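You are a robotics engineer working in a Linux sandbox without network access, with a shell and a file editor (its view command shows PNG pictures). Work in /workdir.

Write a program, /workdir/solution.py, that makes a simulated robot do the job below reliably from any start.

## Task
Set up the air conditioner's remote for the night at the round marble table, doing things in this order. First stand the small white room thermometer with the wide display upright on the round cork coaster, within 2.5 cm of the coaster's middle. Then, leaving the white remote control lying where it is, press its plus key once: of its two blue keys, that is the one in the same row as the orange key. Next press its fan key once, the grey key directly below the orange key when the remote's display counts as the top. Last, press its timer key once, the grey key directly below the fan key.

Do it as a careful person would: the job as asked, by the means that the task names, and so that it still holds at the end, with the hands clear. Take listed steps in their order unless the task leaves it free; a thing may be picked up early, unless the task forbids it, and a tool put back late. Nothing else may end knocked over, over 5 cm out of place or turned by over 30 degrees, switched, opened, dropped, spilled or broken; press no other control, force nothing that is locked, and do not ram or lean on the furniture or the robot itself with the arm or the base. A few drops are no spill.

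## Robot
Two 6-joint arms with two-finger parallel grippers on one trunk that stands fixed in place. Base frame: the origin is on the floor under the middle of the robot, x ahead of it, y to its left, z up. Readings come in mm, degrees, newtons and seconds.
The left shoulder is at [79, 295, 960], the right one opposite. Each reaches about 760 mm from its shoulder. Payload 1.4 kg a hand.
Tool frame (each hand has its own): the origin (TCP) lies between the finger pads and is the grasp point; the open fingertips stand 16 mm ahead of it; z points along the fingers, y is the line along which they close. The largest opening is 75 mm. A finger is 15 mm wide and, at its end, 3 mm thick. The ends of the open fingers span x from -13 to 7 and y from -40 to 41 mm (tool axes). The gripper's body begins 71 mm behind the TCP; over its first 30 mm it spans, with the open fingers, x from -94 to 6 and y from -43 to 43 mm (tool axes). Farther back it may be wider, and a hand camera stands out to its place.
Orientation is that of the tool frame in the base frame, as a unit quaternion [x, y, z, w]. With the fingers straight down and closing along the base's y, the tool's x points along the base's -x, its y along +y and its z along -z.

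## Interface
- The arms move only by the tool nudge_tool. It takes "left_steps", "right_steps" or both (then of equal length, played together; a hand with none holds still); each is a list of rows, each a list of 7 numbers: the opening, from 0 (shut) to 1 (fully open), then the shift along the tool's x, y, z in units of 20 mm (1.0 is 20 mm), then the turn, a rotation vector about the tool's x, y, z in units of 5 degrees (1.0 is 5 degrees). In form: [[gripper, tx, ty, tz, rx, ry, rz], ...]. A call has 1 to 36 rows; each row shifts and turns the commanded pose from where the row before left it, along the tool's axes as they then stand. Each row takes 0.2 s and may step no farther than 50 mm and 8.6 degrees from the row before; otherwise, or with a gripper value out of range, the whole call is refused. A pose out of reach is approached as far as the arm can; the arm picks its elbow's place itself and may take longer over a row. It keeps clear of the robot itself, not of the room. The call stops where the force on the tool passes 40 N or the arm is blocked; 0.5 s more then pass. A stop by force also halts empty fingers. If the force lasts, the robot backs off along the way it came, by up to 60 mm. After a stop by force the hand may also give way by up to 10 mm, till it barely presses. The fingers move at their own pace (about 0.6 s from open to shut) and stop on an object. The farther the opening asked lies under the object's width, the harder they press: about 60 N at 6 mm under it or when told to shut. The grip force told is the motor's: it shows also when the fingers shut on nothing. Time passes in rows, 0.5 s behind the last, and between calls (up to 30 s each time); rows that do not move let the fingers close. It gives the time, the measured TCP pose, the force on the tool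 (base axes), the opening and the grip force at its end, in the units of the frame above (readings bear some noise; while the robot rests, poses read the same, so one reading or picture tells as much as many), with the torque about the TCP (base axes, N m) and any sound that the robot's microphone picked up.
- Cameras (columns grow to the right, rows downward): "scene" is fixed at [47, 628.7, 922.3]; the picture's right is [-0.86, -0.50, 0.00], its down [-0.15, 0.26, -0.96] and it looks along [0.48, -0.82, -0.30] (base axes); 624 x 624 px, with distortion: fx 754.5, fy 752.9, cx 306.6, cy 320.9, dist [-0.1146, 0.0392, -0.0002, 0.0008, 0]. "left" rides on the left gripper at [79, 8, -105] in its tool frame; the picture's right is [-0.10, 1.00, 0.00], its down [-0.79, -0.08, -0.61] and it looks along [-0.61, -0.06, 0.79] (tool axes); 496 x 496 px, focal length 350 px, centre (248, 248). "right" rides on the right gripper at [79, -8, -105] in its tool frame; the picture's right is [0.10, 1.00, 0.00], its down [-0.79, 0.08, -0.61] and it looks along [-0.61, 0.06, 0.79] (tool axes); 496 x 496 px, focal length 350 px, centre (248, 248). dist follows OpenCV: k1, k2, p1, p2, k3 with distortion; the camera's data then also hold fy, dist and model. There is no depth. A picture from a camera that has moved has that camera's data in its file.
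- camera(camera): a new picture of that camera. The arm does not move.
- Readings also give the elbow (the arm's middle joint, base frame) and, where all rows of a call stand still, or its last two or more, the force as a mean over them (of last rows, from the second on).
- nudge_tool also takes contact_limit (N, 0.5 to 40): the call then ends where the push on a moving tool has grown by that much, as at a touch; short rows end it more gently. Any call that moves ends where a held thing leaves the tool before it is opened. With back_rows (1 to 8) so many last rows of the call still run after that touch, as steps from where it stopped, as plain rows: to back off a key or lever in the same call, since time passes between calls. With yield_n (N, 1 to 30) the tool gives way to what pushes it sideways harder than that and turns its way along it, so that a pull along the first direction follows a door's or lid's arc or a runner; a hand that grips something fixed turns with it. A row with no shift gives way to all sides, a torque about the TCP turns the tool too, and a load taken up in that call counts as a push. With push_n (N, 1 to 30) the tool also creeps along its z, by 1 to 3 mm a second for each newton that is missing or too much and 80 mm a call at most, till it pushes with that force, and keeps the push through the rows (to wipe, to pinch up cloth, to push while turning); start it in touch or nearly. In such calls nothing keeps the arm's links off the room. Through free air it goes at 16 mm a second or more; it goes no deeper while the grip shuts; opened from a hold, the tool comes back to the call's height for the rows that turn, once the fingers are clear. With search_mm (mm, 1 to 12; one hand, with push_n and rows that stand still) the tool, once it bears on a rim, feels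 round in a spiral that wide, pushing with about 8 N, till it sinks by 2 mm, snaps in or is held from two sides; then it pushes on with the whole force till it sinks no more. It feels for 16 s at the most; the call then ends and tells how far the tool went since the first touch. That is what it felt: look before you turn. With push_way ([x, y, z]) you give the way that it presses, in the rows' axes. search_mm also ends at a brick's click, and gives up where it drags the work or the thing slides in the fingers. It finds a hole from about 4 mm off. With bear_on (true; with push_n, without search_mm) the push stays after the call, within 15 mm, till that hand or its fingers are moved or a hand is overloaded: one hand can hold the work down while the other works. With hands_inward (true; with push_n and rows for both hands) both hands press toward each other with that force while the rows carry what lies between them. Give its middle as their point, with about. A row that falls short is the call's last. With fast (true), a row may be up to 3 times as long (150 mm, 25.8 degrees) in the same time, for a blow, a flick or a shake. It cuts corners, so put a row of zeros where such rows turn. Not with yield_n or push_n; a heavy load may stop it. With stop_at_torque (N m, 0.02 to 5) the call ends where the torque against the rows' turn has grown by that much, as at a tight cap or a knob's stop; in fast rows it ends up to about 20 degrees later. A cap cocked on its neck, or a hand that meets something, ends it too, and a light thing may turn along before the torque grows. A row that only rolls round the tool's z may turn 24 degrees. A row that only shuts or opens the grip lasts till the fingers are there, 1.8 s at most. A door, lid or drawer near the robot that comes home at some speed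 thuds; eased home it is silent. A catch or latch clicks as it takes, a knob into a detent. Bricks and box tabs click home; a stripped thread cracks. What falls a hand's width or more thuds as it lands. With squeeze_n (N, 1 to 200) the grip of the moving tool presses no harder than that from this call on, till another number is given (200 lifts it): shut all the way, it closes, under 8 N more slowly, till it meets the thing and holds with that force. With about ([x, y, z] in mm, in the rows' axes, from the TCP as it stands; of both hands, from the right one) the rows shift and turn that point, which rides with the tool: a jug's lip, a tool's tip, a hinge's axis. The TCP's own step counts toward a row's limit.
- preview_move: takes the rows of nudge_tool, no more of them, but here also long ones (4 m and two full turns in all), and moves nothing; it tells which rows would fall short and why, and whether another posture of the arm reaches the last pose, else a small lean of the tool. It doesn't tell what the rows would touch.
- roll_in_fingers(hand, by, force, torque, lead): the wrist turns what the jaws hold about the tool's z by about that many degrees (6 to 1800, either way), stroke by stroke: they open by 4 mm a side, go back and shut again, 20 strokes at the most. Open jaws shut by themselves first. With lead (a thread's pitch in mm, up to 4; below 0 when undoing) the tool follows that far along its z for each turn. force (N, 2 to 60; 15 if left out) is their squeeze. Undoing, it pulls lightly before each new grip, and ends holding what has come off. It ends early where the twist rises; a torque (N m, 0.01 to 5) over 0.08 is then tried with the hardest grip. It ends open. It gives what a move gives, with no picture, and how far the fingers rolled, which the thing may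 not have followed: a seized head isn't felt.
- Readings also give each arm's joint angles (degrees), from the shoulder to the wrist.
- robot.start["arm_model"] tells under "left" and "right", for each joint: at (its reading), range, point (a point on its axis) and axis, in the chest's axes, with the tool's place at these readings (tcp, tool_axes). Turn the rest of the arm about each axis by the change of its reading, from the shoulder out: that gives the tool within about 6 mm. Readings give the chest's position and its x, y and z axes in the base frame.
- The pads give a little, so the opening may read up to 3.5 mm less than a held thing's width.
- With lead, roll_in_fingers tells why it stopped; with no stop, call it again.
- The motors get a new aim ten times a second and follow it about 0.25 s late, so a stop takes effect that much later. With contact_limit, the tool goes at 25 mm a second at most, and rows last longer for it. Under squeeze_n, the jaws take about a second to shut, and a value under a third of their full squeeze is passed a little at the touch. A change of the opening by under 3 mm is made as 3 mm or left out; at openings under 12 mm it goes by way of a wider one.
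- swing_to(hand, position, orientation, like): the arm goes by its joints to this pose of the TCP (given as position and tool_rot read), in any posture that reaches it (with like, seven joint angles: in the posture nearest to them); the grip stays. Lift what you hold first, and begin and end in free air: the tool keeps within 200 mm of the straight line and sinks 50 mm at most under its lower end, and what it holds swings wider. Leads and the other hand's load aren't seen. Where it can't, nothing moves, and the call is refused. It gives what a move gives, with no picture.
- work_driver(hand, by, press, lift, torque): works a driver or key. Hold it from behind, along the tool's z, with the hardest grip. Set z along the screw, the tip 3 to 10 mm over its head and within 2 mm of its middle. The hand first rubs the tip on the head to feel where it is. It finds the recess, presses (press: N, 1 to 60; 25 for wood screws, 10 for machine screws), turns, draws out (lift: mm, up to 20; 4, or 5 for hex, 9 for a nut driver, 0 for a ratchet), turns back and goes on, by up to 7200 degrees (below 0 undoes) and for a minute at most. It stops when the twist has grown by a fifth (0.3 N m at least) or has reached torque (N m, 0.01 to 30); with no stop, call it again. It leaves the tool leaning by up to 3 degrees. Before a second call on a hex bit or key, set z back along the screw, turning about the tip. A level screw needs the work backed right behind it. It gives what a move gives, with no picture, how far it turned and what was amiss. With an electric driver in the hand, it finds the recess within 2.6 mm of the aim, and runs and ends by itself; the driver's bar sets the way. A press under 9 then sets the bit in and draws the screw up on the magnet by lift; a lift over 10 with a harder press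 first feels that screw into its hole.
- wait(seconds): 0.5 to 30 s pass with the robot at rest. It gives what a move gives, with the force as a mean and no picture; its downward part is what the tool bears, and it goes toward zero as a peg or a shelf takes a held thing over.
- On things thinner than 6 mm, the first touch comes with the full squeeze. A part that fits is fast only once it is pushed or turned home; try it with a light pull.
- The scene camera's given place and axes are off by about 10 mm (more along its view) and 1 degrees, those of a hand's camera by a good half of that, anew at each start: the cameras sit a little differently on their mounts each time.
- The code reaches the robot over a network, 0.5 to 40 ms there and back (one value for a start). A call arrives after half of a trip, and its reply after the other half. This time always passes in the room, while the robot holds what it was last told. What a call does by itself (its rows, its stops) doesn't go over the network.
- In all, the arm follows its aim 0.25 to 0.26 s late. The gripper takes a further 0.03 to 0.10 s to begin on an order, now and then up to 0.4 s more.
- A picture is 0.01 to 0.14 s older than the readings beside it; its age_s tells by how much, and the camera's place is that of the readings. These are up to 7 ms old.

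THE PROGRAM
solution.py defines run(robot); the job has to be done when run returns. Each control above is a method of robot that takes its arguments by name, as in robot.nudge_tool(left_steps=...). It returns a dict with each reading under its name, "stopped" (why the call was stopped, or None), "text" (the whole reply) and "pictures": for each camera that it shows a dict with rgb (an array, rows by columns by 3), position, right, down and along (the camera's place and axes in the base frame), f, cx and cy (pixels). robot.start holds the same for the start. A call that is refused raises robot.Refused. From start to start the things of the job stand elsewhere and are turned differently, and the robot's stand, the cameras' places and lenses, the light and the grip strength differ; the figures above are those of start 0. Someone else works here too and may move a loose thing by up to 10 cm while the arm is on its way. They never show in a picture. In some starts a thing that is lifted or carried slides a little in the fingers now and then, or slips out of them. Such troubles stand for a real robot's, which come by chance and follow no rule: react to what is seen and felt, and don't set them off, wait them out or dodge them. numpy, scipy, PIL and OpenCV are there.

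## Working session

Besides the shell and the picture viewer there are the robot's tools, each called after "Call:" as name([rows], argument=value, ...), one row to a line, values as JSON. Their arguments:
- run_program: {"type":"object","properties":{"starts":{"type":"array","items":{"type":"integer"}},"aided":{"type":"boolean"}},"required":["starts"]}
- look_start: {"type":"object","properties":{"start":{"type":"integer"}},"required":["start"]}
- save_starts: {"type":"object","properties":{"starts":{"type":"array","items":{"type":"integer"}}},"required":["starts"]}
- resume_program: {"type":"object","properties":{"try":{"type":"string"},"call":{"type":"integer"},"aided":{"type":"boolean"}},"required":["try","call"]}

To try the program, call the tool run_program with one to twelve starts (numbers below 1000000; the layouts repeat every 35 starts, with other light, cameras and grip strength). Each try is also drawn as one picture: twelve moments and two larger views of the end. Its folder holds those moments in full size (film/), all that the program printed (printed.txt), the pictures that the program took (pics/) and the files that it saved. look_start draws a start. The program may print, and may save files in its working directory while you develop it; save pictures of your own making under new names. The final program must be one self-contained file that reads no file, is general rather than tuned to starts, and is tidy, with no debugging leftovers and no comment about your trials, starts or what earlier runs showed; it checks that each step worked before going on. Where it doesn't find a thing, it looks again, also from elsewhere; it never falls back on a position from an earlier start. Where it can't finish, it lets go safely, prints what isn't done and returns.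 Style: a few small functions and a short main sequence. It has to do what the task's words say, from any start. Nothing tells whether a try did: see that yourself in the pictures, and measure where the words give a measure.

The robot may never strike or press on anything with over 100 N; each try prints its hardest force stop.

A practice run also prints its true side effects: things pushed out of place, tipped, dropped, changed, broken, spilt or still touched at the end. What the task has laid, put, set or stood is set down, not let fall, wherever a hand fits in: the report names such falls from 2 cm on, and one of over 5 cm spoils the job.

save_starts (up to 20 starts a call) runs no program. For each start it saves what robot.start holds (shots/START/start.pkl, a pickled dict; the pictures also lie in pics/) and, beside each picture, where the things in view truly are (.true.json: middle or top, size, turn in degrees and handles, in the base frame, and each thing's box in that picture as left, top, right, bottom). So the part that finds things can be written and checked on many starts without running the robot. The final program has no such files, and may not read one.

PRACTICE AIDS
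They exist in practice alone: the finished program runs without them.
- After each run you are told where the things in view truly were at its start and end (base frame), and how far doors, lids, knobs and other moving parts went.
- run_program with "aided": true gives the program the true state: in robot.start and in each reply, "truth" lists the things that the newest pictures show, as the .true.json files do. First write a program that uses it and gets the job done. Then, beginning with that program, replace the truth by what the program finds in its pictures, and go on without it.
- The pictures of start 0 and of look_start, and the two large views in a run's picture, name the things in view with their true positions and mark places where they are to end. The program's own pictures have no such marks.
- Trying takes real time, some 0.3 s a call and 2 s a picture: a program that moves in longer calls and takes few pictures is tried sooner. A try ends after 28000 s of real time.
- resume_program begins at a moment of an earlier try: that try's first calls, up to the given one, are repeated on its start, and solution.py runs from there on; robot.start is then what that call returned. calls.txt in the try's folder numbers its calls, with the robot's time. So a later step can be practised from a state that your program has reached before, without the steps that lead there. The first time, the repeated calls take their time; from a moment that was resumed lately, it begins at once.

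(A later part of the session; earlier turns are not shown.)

Call:
run_program(starts=[3], aided=true)

```text
start 3: the program ran to its end; ended at 115 s after 112 calls; force stops 0; side effects: none; picture: runs/005_start3/film.png
truly, at the start (base frame, mm): room thermometer middle [344.0, 61.0, 592.0], turned -90.0 degrees; coaster top [671.0, 94.0, 556.0], turned 96.0 degrees; white remote plus key middle [468.0, -79.0, 573.0], slid to -0.0 (shut 0.0, open 1.0); white remote fan key middle [446.0, -45.0, 573.0], slid to -0.0 (shut 0.0, open 1.0); white remote timer key middle [427.0, -46.0, 573.0], slid to -0.0 (shut 0.0, open 1.0); white remote light key middle [429.0, -82.0, 573.0], slid to -0.0 (shut 0.0, open 1.0); white remote minus key middle [448.0, -80.0, 573.0], slid to -0.0 (shut 0.0, open 1.0); white remote turbo key middle [428.0, -64.0, 573.0], slid to -0.0 (shut 0.0, open 1.0); white remote swing key middle [447.0, -63.0, 573.0], slid to -0.0 (shut 0.0, open 1.0); white remote mode key middle [467.0, -61.0, 573.0], slid to -0.0 (shut 0.0, open 1.0); white remote control middle [447.0, -63.0, 561.0], turned -86.0 degrees; white remote power key middle [466.0, -44.0, 573.0], slid to -0.0 (shut 0.0, open 1.0); coaster middle [671.0, 94.0, 553.0], turned 96.0 degrees; round marble table middle [494.0, -32.0, 275.0], turned -90.0 degrees; remote stand middle [674.0, -112.0, 600.0], turned -90.0 degrees
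truly, at the end (base frame, mm): room thermometer middle [671.0, 94.0, 598.0], turned -20.0 degrees; coaster top [671.0, 94.0, 556.0], turned 96.0 degrees; white remote plus key middle [486.0, -67.0, 573.0], slid to -0.0 (shut 0.0, open 1.0); white remote fan key middle [464.0, -34.0, 573.0], slid to -0.0 (shut 0.0, open 1.0); white remote timer key middle [445.0, -35.0, 573.0], slid to -0.0 (shut 0.0, open 1.0); white remote light key middle [447.0, -70.0, 573.0], slid to -0.0 (shut 0.0, open 1.0); white remote turbo key middle [446.0, -53.0, 573.0], slid to -0.0 (shut 0.0, open 1.0); white remote minus key middle [466.0, -69.0, 573.0], slid to -0.0 (shut 0.0, open 1.0); white remote swing key middle [465.0, -51.0, 573.0], slid to -0.0 (shut 0.0, open 1.0); white remote mode key middle [485.0, -50.0, 573.0], slid to -0.0 (shut 0.0, open 1.0); white remote power key middle [484.0, -32.0, 573.0], slid to -0.0 (shut 0.0, open 1.0); white remote control middle [466.0, -51.0, 561.0], turned -86.0 degrees; round marble table middle [494.0, -32.0, 275.0], turned -90.0 degrees; remote stand middle [674.0, -112.0, 600.0], turned -90.0 degrees; coaster middle [671.0, 94.0, 553.0], turned 96.0 degrees
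truly, parts that move: white remote plus key slides from 0 (shut) to 1 (open) mm: -0 at the start, -0 to 1.2 on the way, -0 at the end; white remote fan key slides from 0 (shut) to 1 (open) mm: -0 at the start, -0 to 1.2 on the way, -0 at the end; white remote timer key slides from 0 (shut) to 1 (open) mm: -0 at the start, -0 to 1.2 on the way, -0 at the end; white remote light key slides from 0 (shut) to 1 (open) mm: -0 at the start, -0 to -0 on the way, -0 at the end; white remote minus key slides from 0 (shut) to 1 (open) mm: -0 at the start, -0 to -0 on the way, -0 at the end; white remote turbo key slides from 0 (shut) to 1 (open) mm: -0 at the start, -0 to -0 on the way, -0 at the end; white remote swing key slides from 0 (shut) to 1 (open) mm: -0 at the start, -0 to -0 on the way, -0 at the end; white remote mode key slides from 0 (shut) to 1 (open) mm: -0 at the start, -0 to -0 on the way, -0 at the end
    mv r n2 ~[ 1.1  0.8 44. ] -> [445.8 -35.6 619.5] F [4.2, 2.5, -6.2] w 0.0 el 100 t 97.4  
up None
    mv r n2 ~[-11.4   3.6  19.3] -> [436.9 -30.4 641. ] F [2.8, 1.0, -2.7] w 0.0 el 103 t 98.3  
  look36 right hover tcp [436.9 -29.7 640.9] err [-1.2  0.7] dz -0.4 tab 0.34/0.02 fing [-2.   1.6 -3.8] 0.56
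     remote 0.79/0.73 at [459.7 -44.5 554. ] yaw 6.2 up [-1.3 -0. ]
timer 45 [ 2.1  1.  46.5]
    mv r n4 ~[ -0.9  -1.3 -21.6] -> [435.7 -31.1 626. ] F [-2.3, -1.7, 3.0] w 0.0 el 102 t 100.5  
  look37 right hover tcp [435.8 -30.5 625.5] err [-1.2  0.7] dz -0.4 tab 0.21/0.02 fing [-2.   1.6 -3.8] 0.56
     remote 0.78/0.76 at [458.9 -44.8 553.5] yaw 6.2 up [-1.2  0.1]
timer 25 [ 1.2  0.5 31.6]
    mv r n3 ~[ -0.5  -0.7 -17.6] -> [435.7 -30.7 609. ] F [-2.1, -1.6, 3.0] w 0.0 el 101 t 102.6  
  look38 right hover tcp [435.9 -30.  608.8] err [-1.2  0.7] dz -0.4 tab 0.07/0.02 fing [-2.   1.6 -3.8] 0.56
     remote 0.76/0.79 at [458.7 -44.3 553.4] yaw 6.3 up [-0.9 -0.2]
timer 14 [ 1.   0.7 14.9]
    mv r n2 ~[-0.7 -0.8 -5.9] -> [435.3 -31.2 602.6] F [-1.1, -0.7, 3.1] w 0.0 el 100 t 104.4  
  look39 right hover tcp [435.4 -30.6 602.3] err [-1.2  0.7] dz -0.4 tab 0.03/0.02 fing [-2.   1.6 -3.8] 0.56
     remote 0.69/0.80 at [458.5 -44.5 553.6] yaw 6.3 up [-0.9 -0.1]
timer 9 [0.6 0.4 8.2]
    mv r n2 ~[-0.4 -0.5 -1.2] -> [435.6 -31.6 602. ] F [-2.0, -0.9, 3.0] w 0.0 el 100 t 106.1  
  look40 right hover tcp [435.7 -31.  601.7] err [-1.2  0.7] dz -0.4 tab 0.03/0.02 fing [-2.   1.6 -3.8] 0.56
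     remote 0.72/0.78 at [458.7 -45.1 553.5] yaw 6.4 up [-0.7 -0.1]
timer 7 [0.6 0.5 7.6]
    mv r n6 ~[  0.3   0.2 -19.6] -> [441.6 -27.1 593.1] F [-3.3, -2.6, 8.3] w 0.0 el 98 t 108.5  HEARD click
  look41 right press tcp [441.4 -26.4 592.8] err [-1.2  0.7] dz -0.4 tab 0.03/0.02 fing [-2.   1.6 -3.8] 0.56
     remote 0.67/0.75 at [464.7 -40.2 552.9] yaw 6.2 up [-0.5  0. ]
PRESSED timer 12 click [ 0.5  0.4 -0.7]
    mv r n2 ~[ 1.2  0.9 47. ] -> [431.4 -34.  620. ] F [2.9, 1.7, -4.4] w 0.0 el 103 t 110.0  
up None
    mv r n3 ~[-0.4 -0.3 60. ] -> [435.1 -31.8 681.1] F [0.1, 0.6, -1.9] w 0.0 el 107 t 111.1  
    mv r n3 ~[0. 0. 0.] -> [434.8 -32.7 681. ] F [2.1, 2.5, -2.8] w 75.0 el 107 t 112.7  
    mv r n9 ~[  2.7 -62.7 176.4] -> [ 386.  -122.3  847.4] F [-9.0, -2.8, 0.4] w 75.0 el 71 t 115.0  
  look42 right survey tcp [ 386.1 -122.4  846.7] err [-1.2  0.7] dz -0.7 tab 1.00/0.39 fing [-2.   1.6 -3.8] 0.56
     remote 1.00/0.83 at [462.5 -45.5 544.5] yaw 5.8 up [-0.1 -0.8]
```

```bash
cd /workdir && ls && cat vis.py
```

```text
build.sh
cal1.py
cal2.py
cal3.py
cal4.py
core.py
dbg.py
explib.py
hand.py
kin.py
mont.py
mp.py
pics
runs
shots
solution.py
start0
steps.py
summ.py
t_det.py
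t_fing.py
t_tab.py
t_th.py
tail.py
vis.py
from collections import namedtuple

import cv2
import numpy as np
from scipy.ndimage import map_coordinates
from scipy.spatial.transform import Rotation

UP = np.array([0.0, 0.0, 1.0])
TABLE_Z = 550.0

# ---------------------------------------------------------------- shapes

Pose = namedtuple("Pose", "at axes")
Fit = namedtuple("Fit", "pose match seen")
Model = namedtuple("Model", "name parts probes yaws")
ORIGIN = Pose(np.zeros(3), np.eye(3))


def turn(axis, degrees):
    return Rotation.from_rotvec(np.multiply(axis, degrees), degrees=True).as_matrix()


def placed(pose, points):
    return np.asarray(points, float) @ pose.axes.T + pose.at


def joined(frame, pose):
    """A pose given in a frame, as seen from outside it."""
    return Pose(placed(frame, pose.at), frame.axes @ pose.axes)


def within(frame, pose):
    """A pose as seen from a frame."""
    return Pose((pose.at - frame.at) @ frame.axes, frame.axes.T @ pose.axes)


def heading(vector):
    return np.degrees(np.arctan2(vector[1], vector[0]))


def slab(xs, ys, zs, radius):
    """Corner points of an upright prism whose outline is a rounded rectangle."""
    count = 4 * max(3, int(1.5 * radius ** 0.5))
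    angles = (np.arange(count) + 0.5) * 2 * np.pi / count
    x = np.where(np.cos(angles) > 0, xs[1] - radius, xs[0] + radius) + radius * np.cos(angles)
    y = np.where(np.sin(angles) > 0, ys[1] - radius, ys[0] + radius) + radius * np.sin(angles)
    return np.vstack([np.c_[x, y, np.full(count, z)] for z in zs])


def disc(radius, zs):
    angles = np.linspace(0, 2 * np.pi, 120, endpoint=False)
    return np.vstack([np.c_[radius * np.cos(angles), radius * np.sin(angles), np.full(120, z)] for z in zs])


def key_shape(name, length, width, radius):
    x, y, z = KEYS[name]
    return slab((x - length / 2, x + length / 2), (y - width / 2, y + width / 2), (z - 2, z), radius)


KEYS = {"power": (20, 17.5, 24), "plus": (20, -17.5, 24), "minus": (0, -17.5, 24),
        "fan": (0, 17.5, 24), "timer": (-19, 17.5, 24)}

MARBLE_RADIUS = 271.6
TABLE = Model("table", [("marble edge", disc(MARBLE_RADIUS, [0]))],
              [("marble", disc(245, [0])[::3]), ("wood", disc(290, [0])[::3])], [0])
COASTER = Model("coaster", [("cork", disc(50, [0, 6]))],
                [("cork", np.vstack([disc(40, [6])[::15], disc(18, [6])[::30]])), ("no cork", disc(62, [0])[::15])], [0])
THERMOMETER = Model(
    "thermometer",
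    [("white", np.vstack([slab((-14, 2), (-46, 46), (10, 80), 4), slab((-12, 0), (-43, 43), (6, 84), 3),
                          slab((2, 5.5), (-41, 41), (10, 80), 0.5)])),
     ("slate", slab((-22.5, 25), (-34.5, 34.5), (0, 6), 1))],
    [("case", [(-5, y, z) for y in (-40, -20, 0, 20, 40) for z in (20, 50, 78)]),
     ("no marble", [(x, y, 3) for x in (-21, 21) for y in (-30, 0, 30)]),
     ("no case", [(-5, y, z) for y in (-58, 58) for z in (20, 70)])],
    range(0, 180, 15))
REMOTE = Model(
    "remote",
    [("dark", key_shape("power", 12, 12.5, 5)), ("dark", key_shape("plus", 12, 12.5, 2.5)),
     ("dark", key_shape("minus", 12, 12.5, 2.5)), ("bright", slab((33, 66), (-18, 18), [22.5], 0.5)),
     ("dark", slab((30, 69), (-21.5, 21.5), [22.5], 3)), ("plastic", slab((-81, 81), (-27.5, 27.5), (2, 20), 9))],
    [("orange", [KEYS["power"]]), ("blue", [KEYS["plus"]]), ("blue", [KEYS["minus"]]),
     ("green", [(x, y, 22) for x in (40, 60) for y in (-12, 12)]),
     ("plastic", [(x, y, 22) for x in (-40, -70) for y in (-18, 18)])],
    range(0, 360, 10))

FINGERTIP = np.array([(6, 0, 16), (6, 2, 16), (-4, 0, 16), (-4, 2, 16), (6, 0, -3), (6, 6.5, -3), (-27, 0, -3), (-27, 6.5, -3)], float)
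FINGER_ROOT = np.array([(6, 0, -3), (6, 6.5, -3), (-27, 0, -3), (-27, 6.5, -3), (6, 0, -60), (6, 33, -60), (-80, 0, -60), (-80, 33, -60)], float)


def fingers(opening, shapes):
    return [("dark", (shape + (0, opening / 2, 0)) * (1, side, 1)) for shape in shapes for side in (1, -1)]


# ---------------------------------------------------------------- vision

def ramp(values, zero, one):
    return np.clip((values - zero) / (one - zero), 0, 1)


def colour_maps(rgb):
    """How well each pixel suits each material, judged against the marble's own colour."""
    light = cv2.GaussianBlur(rgb.astype(np.float32), (0, 0), 1) + 4
    grey, yellow, red = light[..., 1], np.log(light[..., 1] / light[..., 2]), np.log(light[..., 0] / light[..., 1])
    stone = (grey > 80) & (yellow > 0.1) & (red < 0.2)
    stone[len(stone) // 2:] = False
    if not stone.any():
        stone[:] = True
    grey, yellow, red = grey / np.median(grey[stone]), yellow - np.median(yellow[stone]), red - np.median(red[stone])
    lit, pale = ramp(grey, 0.3, 0.55), ramp(yellow, -0.02, -0.12)
    cork = ramp(cv2.GaussianBlur(red, (0, 0), 1), 0.05, 0.22) * ramp(red, 0.45, 0.35)
    wood = ramp(red, 0.15, 0.3) * ramp(grey, 0.45, 0.3)
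    green = ramp(red, -0.04, -0.09) * ramp(yellow, -0.18, -0.12) * lit
    marble = (1 - pale) * lit * (1 - cork) * (1 - green)
    case = np.maximum(pale * lit, green)
    border = np.minimum(cv2.dilate(wood, np.ones((13, 13))), cv2.dilate(marble, np.ones((13, 13)))) > 0.5
    return {"bright": grey, "dark": -grey, "marble": marble, "no marble": 1 - marble, "wood": wood,
            "marble edge": np.where(border, grey, np.nan),
            "cork": cork, "no cork": 1 - cork, "white": pale * lit, "case": case, "no case": 1 - case,
            "slate": ramp(grey, 0.8, 0.2) * ramp(red, 0.2, 0.05), "plastic": ramp(yellow, 0, -0.2) * lit, "green": green,
            "orange": cv2.dilate(ramp(red, 0.25, 0.5), np.ones((3, 3))),
            "blue": cv2.dilate(ramp(red, -0.12, -0.3), np.ones((3, 3)))}


def camera_pose(picture):
    axes = np.array([picture["right"], picture["down"], picture["along"]]).T
    return Pose(np.array(picture["position"], float), Rotation.from_matrix(axes).as_matrix())


class View:
    """A hand camera's picture, the camera's pose, and which pixels are hidden."""

    def __init__(self, picture):
        self.maps = colour_maps(picture["rgb"])
        self.focal, self.centre = picture["f"], np.array([picture["cx"], picture["cy"]]) - 0.5
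        self.camera, self.table = camera_pose(picture), None
        self.hidden = np.zeros(picture["rgb"].shape[:2], np.uint8)

    def project(self, points):
        local = (points - self.camera.at) @ self.camera.axes
        return self.focal * local[..., :2] / np.maximum(local[..., 2:], 5) + self.centre

    def read(self, image, pixels, outside=0.0):
        return map_coordinates(image, [pixels[..., 1], pixels[..., 0]], order=1, cval=outside, output=np.float32)

    def cover(self, mask, points, margin):
        hull = cv2.convexHull(np.round(self.project(points)).astype(np.int32))
        cv2.fillConvexPoly(mask, hull, 1)
        cv2.polylines(mask, [hull], True, 1, 2 * margin + 1)

    def hide(self, parts, pose):
        for _, points in parts:
            self.cover(self.hidden, placed(pose, points), 4)


def outline(view, points, hidden):
    """Visible points on a convex body's silhouette, with their outward normals in the picture."""
    pixels = view.project(points)
    start = cv2.convexHull(pixels.astype(np.float32), returnPoints=False)[:, 0]
    end = np.roll(start, -1)
    sides = pixels[end] - pixels[start]
    lengths = np.linalg.norm(sides, axis=1) + 1e-9
    way = np.r_[0, np.cumsum(np.minimum(lengths, 400))]
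    marks = np.interp(np.arange(0, way[-1] - 0.1, 2.5), way, np.arange(len(way)))
    side, share = marks.astype(int), marks[:, None] % 1
    samples = (1 - share) * points[start[side]] + share * points[end[side]]
    normals = (sides / lengths[:, None])[side, ::-1] * (1, -1)
    visible = view.read(hidden, view.project(samples), outside=1) == 0
    return samples[visible], normals[visible], len(marks)


def edges(view, parts, pose, reach):
    """Silhouette points, their normals, and how far along each the picture's edge lies (nan: no edge)."""
    hidden, found, total = view.hidden.copy(), [], 0
    offsets = np.arange(-reach - 1, reach + 1.1, 0.5)
    for material, shape in parts:
        points, normals, count = outline(view, placed(pose, shape), hidden)
        view.cover(hidden, placed(pose, shape), 1)
        pixels = view.project(points)[:, None] + offsets[:, None] * normals[:, None]
        profile = view.read(view.maps[material], pixels, np.nan)
        profile[view.read(view.hidden, pixels) > 0] = np.nan
        step = np.nan_to_num(profile[:, :-4] - profile[:, 4:])
        middle = offsets[2:-2]
        best = np.argmax(step * np.exp(-0.5 * (middle / reach) ** 2), axis=1)
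        peak = step[np.arange(len(step)), best]
        weight = np.clip(step - 0.6 * peak[:, None], 0, None) * (abs(middle - middle[best, None]) <= 2)
        gap = weight @ middle / (weight.sum(axis=1) + 1e-9)
        found.append((points, normals, np.where(peak > EDGE_STEP.get(material, 0.2), gap, np.nan)))
        total += count
    return (*(np.concatenate(column) for column in zip(*found)), total)


EDGE_STEP = {"dark": 0.1, "bright": 0.1, "marble edge": 0.1}


def fit(view, parts, pose, prior, slack, reach=16):
    """Pull a model onto the picture's edges; slack (mm, then degrees) is how far it may stray from prior."""
    stiffness = 1 / np.r_[slack[:3], np.radians(slack[3:])] ** 2
    for reach in np.r_[np.geomspace(reach, 3, 7), 3, 3, 3].round():
        points, normals, gaps, _ = edges(view, parts, pose, reach)
        points, normals, gaps = (a[np.isfinite(gaps)] for a in (points, normals, gaps))
        pull = np.stack([((view.project(points + 0.1 * axis) - view.project(points)) * normals).sum(1) * 10
                         for axis in np.eye(3)], axis=1)
        slopes = np.c_[pull, np.cross(points - pose.at, pull)]
        stray = np.r_[pose.at - prior.at, Rotation.from_matrix(pose.axes @ prior.axes.T).as_rotvec()]
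        change = np.zeros(6)
        for _ in range(4):
            weights = 1 / (1 + ((gaps - slopes @ change) / (reach / 3)) ** 2) / (reach / 2) ** 2
            change = np.linalg.solve((slopes.T * weights) @ slopes + np.diag(stiffness),
                                     (slopes.T * weights) @ gaps - stiffness * stray)
        pose = Pose(pose.at + change[:3], Rotation.from_rotvec(change[3:]).as_matrix() @ pose.axes)
    _, _, gaps, total = edges(view, parts, pose, 3)
    return Fit(pose, np.sum(abs(gaps) < 1.6) / max(len(gaps), 30), len(gaps) / max(total, 1))


def guesses(view, model, middle, radius, spacing, count):
    """The most promising upright poses on a grid over the table, going by colour alone."""
    steps = np.arange(-radius, radius + 1, spacing)
    grid = np.stack(np.meshgrid(steps, steps, [0]), -1).reshape(-1, 3)
    grid = grid[np.linalg.norm(grid, axis=1) <= radius] + (middle[0], middle[1], TABLE_Z)
    scores = np.zeros((len(model.yaws), len(grid)))
    for material, probes in model.probes:
        votes = (2 * view.maps[material] - 1) * (view.hidden == 0)
        for row, yaw in zip(scores, model.yaws):
            row += view.read(votes, view.project(grid[:, None] + probes @ turn(UP, yaw).T)).mean(axis=1)
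    poses = []
    for _ in range(count):
        row, column = np.unravel_index(scores.argmax(), scores.shape)
        poses.append(Pose(grid[column], turn(UP, model.yaws[row])))
        alike = abs((np.array(model.yaws) - model.yaws[row] + 180) % 360 - 180) <= 30
        scores[np.ix_(alike, np.linalg.norm(grid - grid[column], axis=1) < 6 * spacing)] = -9
    return poses
```

```bash
cd /workdir && cat hand.py steps.py tail.py build.sh
```

```text
def upright(pose):
    return Pose(np.r_[pose.at[:2], TABLE_Z], turn(UP, heading(pose.axes[:, 0])))


def refine(view, model, guess):
    return fit(view, model.parts, guess, upright(guess), (30, 30, 3, 1, 1, 20))


def locate(view, model, expected=None):
    """Where the thing stands in this view, or None. Near the expected pose, less of it has to show."""
    poses = guesses(view, model, view.table, MARBLE_RADIUS, 5, 6) + ([expected] if expected else [])
    if model is THERMOMETER:
        poses += [Pose(p.at - 8.5 * p.axes[:, 0], turn(UP, 180) @ p.axes) for p in poses]
    results = [refine(view, model, pose) for pose in poses]
    for pose, match, seen in sorted(results, key=lambda r: -r.match):
        known = expected and np.linalg.norm(pose.at - expected.at) < 35
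        if seen > 0.25 and match > (0.4 if known else 0.7):
            return pose
    return None


# ---------------------------------------------------------------- motion

class Trouble(Exception):
    """A step did not go as planned."""


class Hand:
    """One arm. Its pose is the motors' reading, corrected by what its camera last saw of the table."""

    def __init__(self, robot, side):
        self.robot, self.side, self.grip = robot, side, 1.0
        self.note(robot.start)
        self.shoulder = np.array(robot.start["arm_model"][side]["point"][0])
        self.mount = within(self.reading, camera_pose(robot.start["pictures"][side]))
        self.finger_fit = Fit(ORIGIN, 0, 0)
        self.error, self.table = ORIGIN, None

    def note(self, reply):
        self.reading = Pose(np.array(reply[self.side + "_position"]),
                            Rotation.from_quat(reply[self.side + "_tool_rot"]).as_matrix())
        self.opening = reply[self.side + "_width"]

    @property
    def pose(self):
        return Pose(self.reading.at + self.error.at, self.error.axes @ self.reading.axes)

    def play(self, rows, **options):
        reply = self.robot.nudge_tool(**{self.side + "_steps": [[self.grip, *map(float, row)] for row in rows]}, **options)
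        self.note(reply)
        return reply

    def rows_for(self, shift, axes=None, step=30):
        spin = np.zeros(3) if axes is None else Rotation.from_matrix(self.pose.axes.T @ axes).as_rotvec(degrees=True)
        count = int(np.ceil(max(1, np.linalg.norm(shift) / step, np.linalg.norm(spin) / min(8, step / 3))))
        return [np.r_[shift @ self.reading.axes @ turn(spin, i / count) / 20, spin / 5] / count for i in range(count)]

    def move(self, at, axes=None, step=30, tolerance=None):
        """Go straight to a pose; with a tolerance, make up for what the joints' friction leaves undone."""
        for _ in range(6):
            rows = self.rows_for(at - self.pose.at, axes, step) + [np.zeros(6)]
            for first in range(0, len(rows), 36):
                stopped = self.play(rows[first:first + 36])["stopped"]
                if stopped:
                    raise Trouble(f"the {self.side} arm was {stopped}")
            if tolerance is None or np.linalg.norm(at - self.pose.at) < tolerance:
                return
            axes = None

    def set_grip(self, grip):
        self.grip = grip
        self.play([np.zeros(6)] * 3)

    def look(self):
        """A new view, levelled on the table's edge, with the gripper masked out."""
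        view = View(self.robot.camera(camera=self.side)["pictures"][self.side])
        self.reading = joined(view.camera, within(self.mount, ORIGIN))
        if self.opening > 70:
            view.camera = self.mount
            result = fit(view, fingers(self.opening, [FINGERTIP]), ORIGIN, ORIGIN, (6, 6, 6, 0.3, 0.3, 0.3), 24)
            self.finger_fit = max(self.finger_fit, result, key=lambda r: r.match)
        camera = within(self.finger_fit.pose, self.mount)
        view.camera = camera
        view.hide(fingers(self.opening, [FINGERTIP, FINGER_ROOT]), ORIGIN)
        view.hidden[int(view.project(np.array([6, 0, -55]))[1]):] = 1
        view.camera = joined(self.pose, camera)
        self.level(view)
        view.camera, view.table = joined(self.pose, camera), self.table
        return view

    def level(self, view):
        if self.table is None:
            guess, slack = guesses(view, TABLE, self.pose.at, 400, 10, 1)[0], (40, 40, 8, 4, 4, 0.1)
        else:
            guess, slack = Pose(self.table, np.eye(3)), (15, 15, 8, 1.5, 1.5, 0.1)
        table, match, seen = fit(view, TABLE.parts, guess, guess, slack, 32)
        if match > 0.5 and seen > 0.1:
            tilt = Rotation.align_vectors([UP], [table.axes[:, 2]])[0].as_matrix()
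            middle = self.pose.at + tilt @ (table.at - self.pose.at)
            self.error = Pose(self.error.at + UP * (TABLE_Z - middle[2]), tilt @ self.error.axes)
            self.table = np.r_[middle[:2], TABLE_Z]


def aim(direction, lean):
    """Tool axes with the fingers down, leaning by so many degrees toward a compass direction."""
    return turn(UP, direction) @ turn((0, 1, 0), 180 - lean)


def flat(direction):
    return turn(UP, direction)[:, 0]


def angle_between(a, b):
    return np.degrees(np.arccos(np.clip(a @ b, -1, 1)))


def park(hand):
    hand.move(hand.table + (-130, 200 if hand.side == "left" else -200, 290), aim(0, 0))


LOOKOUTS = [(-100, 100, 0, -15), (20, 100, 0, 0), (-170, 120, 0, -20), (-60, 0, -30, -10), (-40, 200, 0, -10), (-60, -80, -45, 0)]


def survey(hand, models):
    """Look over the table from one place after another until all these things are found."""
    mirror = 1 if hand.side == "left" else -1
    found = {}
    for x, y, direction, lean in LOOKOUTS:
        hand.move(hand.table + (x, mirror * y, 290), aim(mirror * direction, lean))
        view = hand.look()
        for model in models:
            found[model.name] = locate(view, model) or found.get(model.name)
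        if all(found.values()):
            return list(found.values())
    raise Trouble("can't find the " + " or the ".join(name for name in found if not found[name]))


# ---------------------------------------------------------------- the thermometer

GRIP_POINT = (-4.3, 0, 64)
GRIP_LEAN = 50


def grasp(hand, thermometer):
    """Close in on the thermometer along its edge, looking at every stop, and take it by its faces."""
    for back, rise, tolerance in ((105, 72, None), (65, 42, None), (28, 15, 3), (5, 0, 2), (5, 0, 1.5)):
        edge = thermometer.axes[:, 1]
        direction = heading(edge * np.sign(edge @ (thermometer.at - hand.shoulder)))
        hand.move(placed(thermometer, GRIP_POINT) - back * flat(direction) + rise * UP, aim(direction, GRIP_LEAN),
                  step=30 if back > 100 else 15, tolerance=tolerance)
        seen = locate(hand.look(), THERMOMETER, thermometer)
        if seen is None or (back < 60 and np.linalg.norm(seen.at - thermometer.at) > 20):
            raise Trouble("the thermometer is no longer where it was")
        thermometer = seen
    hand.set_grip(0.5)
    hand.set_grip(0)
    if not 14 < hand.opening < 26:
        raise Trouble("the fingers missed the thermometer")
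    return within(hand.pose, thermometer)


def watch_load(hand, held):
    """Look at the held thermometer; gives the view and how the thermometer now sits in the fingers."""
    if hand.opening < 12:
        raise Trouble("the thermometer slipped out")
    expected = joined(hand.pose, held)
    view = hand.look()
    expected = joined(hand.pose, held)
    result = fit(view, THERMOMETER.parts, expected, expected, (8, 8, 8, 5, 5, 5), 24)
    if result.match > 0.3:
        held = within(hand.pose, result.pose)
    view.hide(THERMOMETER.parts, joined(hand.pose, held))
    return view, held


def carry_to(hand, held, foot, direction=None, tolerance=None):
    """Bring the held thermometer's foot to a place, upright, with the hand pointing in that direction."""
    load = joined(hand.pose, held)
    swing = 0 if direction is None else direction - heading(hand.pose.axes[:, 2])
    tool = joined(Pose(foot, turn(UP, swing) @ upright(load).axes), within(held, ORIGIN))
    hand.move(*tool, step=14, tolerance=tolerance)


def clear_of(remote, point):
    """The nearest place at which the carried thermometer keeps clear of the remote."""
    along = np.clip((point - remote.at) @ remote.axes[:, 0], -55, 55)
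    away = (point - placed(remote, (along, 0, 0))) * (1, 1, 0)
    return point + away * max(0, 100 / np.linalg.norm(away) - 1)


def place(hand, held, coaster, remote):
    """Carry the thermometer low over the table, find the coaster again, and set it down in the middle."""
    start = joined(hand.pose, held).at
    carry_to(hand, held, np.r_[start[:2], TABLE_Z + 20], tolerance=4)
    _, held = watch_load(hand, held)
    direction = heading(coaster.at - hand.shoulder)
    start, end = joined(hand.pose, held).at, coaster.at - 70 * flat(direction) + 22 * UP
    first = heading(hand.pose.axes[:, 2])
    for share in (0, 0.35, 0.7, 1):
        point = start + share * (end - start)
        carry_to(hand, held, clear_of(remote, np.r_[point[:2], TABLE_Z + 22]), first + share * (direction - first))
        view, held = watch_load(hand, held)
    for back, rise, tolerance in ((25, 22, None), (2, 18, 2.5), (2, 12, 2.5)):
        coaster = locate(view, COASTER, coaster)
        if coaster is None:
            raise Trouble("the coaster is no longer where it was")
        direction = heading(coaster.at - hand.shoulder)
        carry_to(hand, held, coaster.at - back * flat(direction) + rise * UP, direction, tolerance)
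        view, held = watch_load(hand, held)
    coaster = locate(view, COASTER, coaster) or coaster
    lower(hand, joined(hand.pose, held).at[2] - coaster.at[2] - 6)
    return coaster, joined(hand.pose, held)


def lower(hand, gap):
    """Go down in small steps till the thing in the hand bears on what is under it."""
    top = hand.reading.at[2]
    for _ in range(int(gap / 3) + 6):
        before = hand.reading.at[2]
        hand.move(hand.pose.at - 3 * UP)
        if before - hand.reading.at[2] < 1.2 and top - hand.reading.at[2] > gap - 4:
            return


def let_go(hand):
    hand.set_grip(0.45)
    hand.set_grip(1)
    hand.move(hand.pose.at - 65 * flat(heading(hand.pose.axes[:, 2])) + 48 * UP, step=15)


def stand_thermometer(hand):
    thermometer, coaster, remote = survey(hand, [THERMOMETER, COASTER, REMOTE])
    held = grasp(hand, thermometer)
    coaster, thermometer = place(hand, held, coaster, remote)
    let_go(hand)
    view = hand.look()
    thermometer = locate(view, THERMOMETER, thermometer)
    view.hide(THERMOMETER.parts, thermometer)
    coaster = locate(view, COASTER, coaster)
    print("offset", (thermometer.at - coaster.at).round(1))
    hand.move(hand.pose.at + 100 * UP)


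# ---------------------------------------------------------------- the keys

PRESS_POINT = (6, 0, 16)


def hover(hand, remote, key):
    """Bring the fingertip to just over a key, correcting by what the camera sees at each stop."""
    for rise in (45, 25, 14, 9, 7):
        target = placed(remote, KEYS[key])
        axes = aim(heading(target - hand.shoulder), 30)
        if rise > 40:
            hand.move(target + rise * UP - axes @ PRESS_POINT, axes)
        else:
            hand.move(hand.pose.at + target + rise * UP - placed(hand.pose, PRESS_POINT), step=10, tolerance=1.0 if rise < 20 else None)
        remote = locate(hand.look(), REMOTE, remote)
        print(key, rise, ((placed(hand.pose, PRESS_POINT) - remote.at) @ remote.axes - KEYS[key]).round(1))
    return remote


def press(hand, remote, key, depth):
    remote = hover(hand, remote, key)
    gap = placed(hand.pose, PRESS_POINT)[2] - placed(remote, KEYS[key])[2]
    reply = hand.play(hand.rows_for(-UP * (gap + depth), step=4) + [np.zeros(6)])
    remote = locate(hand.look(), REMOTE, remote)
    print("PRESSED", key, depth, reply.get("heard"), ((placed(hand.pose, PRESS_POINT) - remote.at) @ remote.axes - KEYS[key]).round(1))
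    reply = hand.play(hand.rows_for(UP * (depth + 35), step=30))
    print("up", reply.get("heard"))
    return remote


def run(robot):
    left, right = Hand(robot, "left"), Hand(robot, "right")
    left.look(), right.look()
    park(right)
    stand_thermometer(left)
    park(left)
    remote, = survey(right, [REMOTE])
    right.set_grip(0)
    for key, depth in (("plus", 3), ("plus", 6), ("fan", 9), ("timer", 12)):
        remote = press(right, remote, key, depth)
    right.move(right.pose.at + 60 * UP)
    right.set_grip(1)
    survey(right, [REMOTE])


# ======== dev harness
import pickle as _pk, traceback as _tb
_run, _fit, _locate = run, fit, locate
_LOG, _LOOKS = [], []
np.set_printoptions(suppress=True, precision=1, linewidth=200)
_look = Hand.look
def _l(self):
    before = dict(side=self.side, mount=tuple(self.mount), finger_fit=(tuple(self.finger_fit.pose), *self.finger_fit[1:]), error=tuple(self.error), table=self.table, opening=self.opening)
    v = _look(self)
    import sys
    _LOOKS.append(dict(before, reply=_LOG[-1], where=sys._getframe(1).f_code.co_name, camera=tuple(v.camera), tool=tuple(self.pose), found={}))
    print(f'  look{len(_LOOKS)-1} {self.side} {_LOOKS[-1]["where"]} tcp {self.pose.at} err {Rotation.from_matrix(self.error.axes).as_rotvec(degrees=True)[:2]} dz {self.error.at[2]:.1f} tab {_F.get("table","")} fing {self.finger_fit.pose.at} {self.finger_fit.match:.2f}')
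    return v
Hand.look = _l
_F = {}; _R = []
def fit(view, parts, *a, **k):
    r = _fit(view, parts, *a, **k)
    import sys
    if parts is TABLE.parts: _F['table'] = f'{r.match:.2f}/{r.seen:.2f}'
    if sys._getframe(1).f_code.co_name == 'watch_load':
        _LOOKS[-1]['found']['thermometer'] = tuple(r.pose)
        print(f'     held {r.match:.2f}/{r.seen:.2f} at {r.pose.at} up {r.pose.axes[:2,2]*57.3} moved {r.pose.at-a[1].at}')
    _R.append(r); return r
def locate(view, model, *a, **k):
    _R.clear(); p = _locate(view, model, *a, **k)
    if p is None: print(f'     {model.name} NONE', [f'{r.match:.2f}/{r.seen:.2f}' for r in sorted(_R, key=lambda r: -r.match)[:3]])
    else:
        r = [r for r in _R if r.pose is p]; _LOOKS[-1]['found'][model.name] = tuple(p)
        print(f'     {model.name}', f'{r[0].match:.2f}/{r[0].seen:.2f}' if r else '', f'at {p.at} yaw {heading(p.axes[:,0]):.1f} up {p.axes[:2,2]*57.3}')
    return p
class _Robot:
    def __init__(s, r): s.r = r; s.start = r.start; s.Refused = r.Refused
    def __getattr__(s, n):
        def call(**k):
            o = getattr(s.r, n)(**k); _LOG.append(o)
            if n == 'nudge_tool':
                side = 'left' if 'left_steps' in k else 'right'; rows = np.array(k[side + '_steps'])
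                Rm = Rotation.from_quat(o[side + '_tool_rot']).as_matrix()
                print(f'    mv {side[0]} n{len(rows)} ~{Rm @ rows[:,1:4].sum(0)*20} -> {np.array(o[side+"_position"])} F {o[side+"_force"]} w {o[side+"_width"]} el {o[side+"_joint angles"][3]:.0f} t {o["time"]}', o['stopped'] or '', 'HEARD ' + str(o['heard']) if 'heard' in o else '')
            return o
        return call
def run(robot):
    try: _run(_Robot(robot))
    except Exception: _tb.print_exc(); print(_tb.format_exc())
    _pk.dump(dict(start=robot.start, looks=_LOOKS), open('looks.pkl', 'wb'))

cat vis.py hand.py steps.py > core.py; cat core.py tail.py > solution.py; python3 -c "import solution"
```

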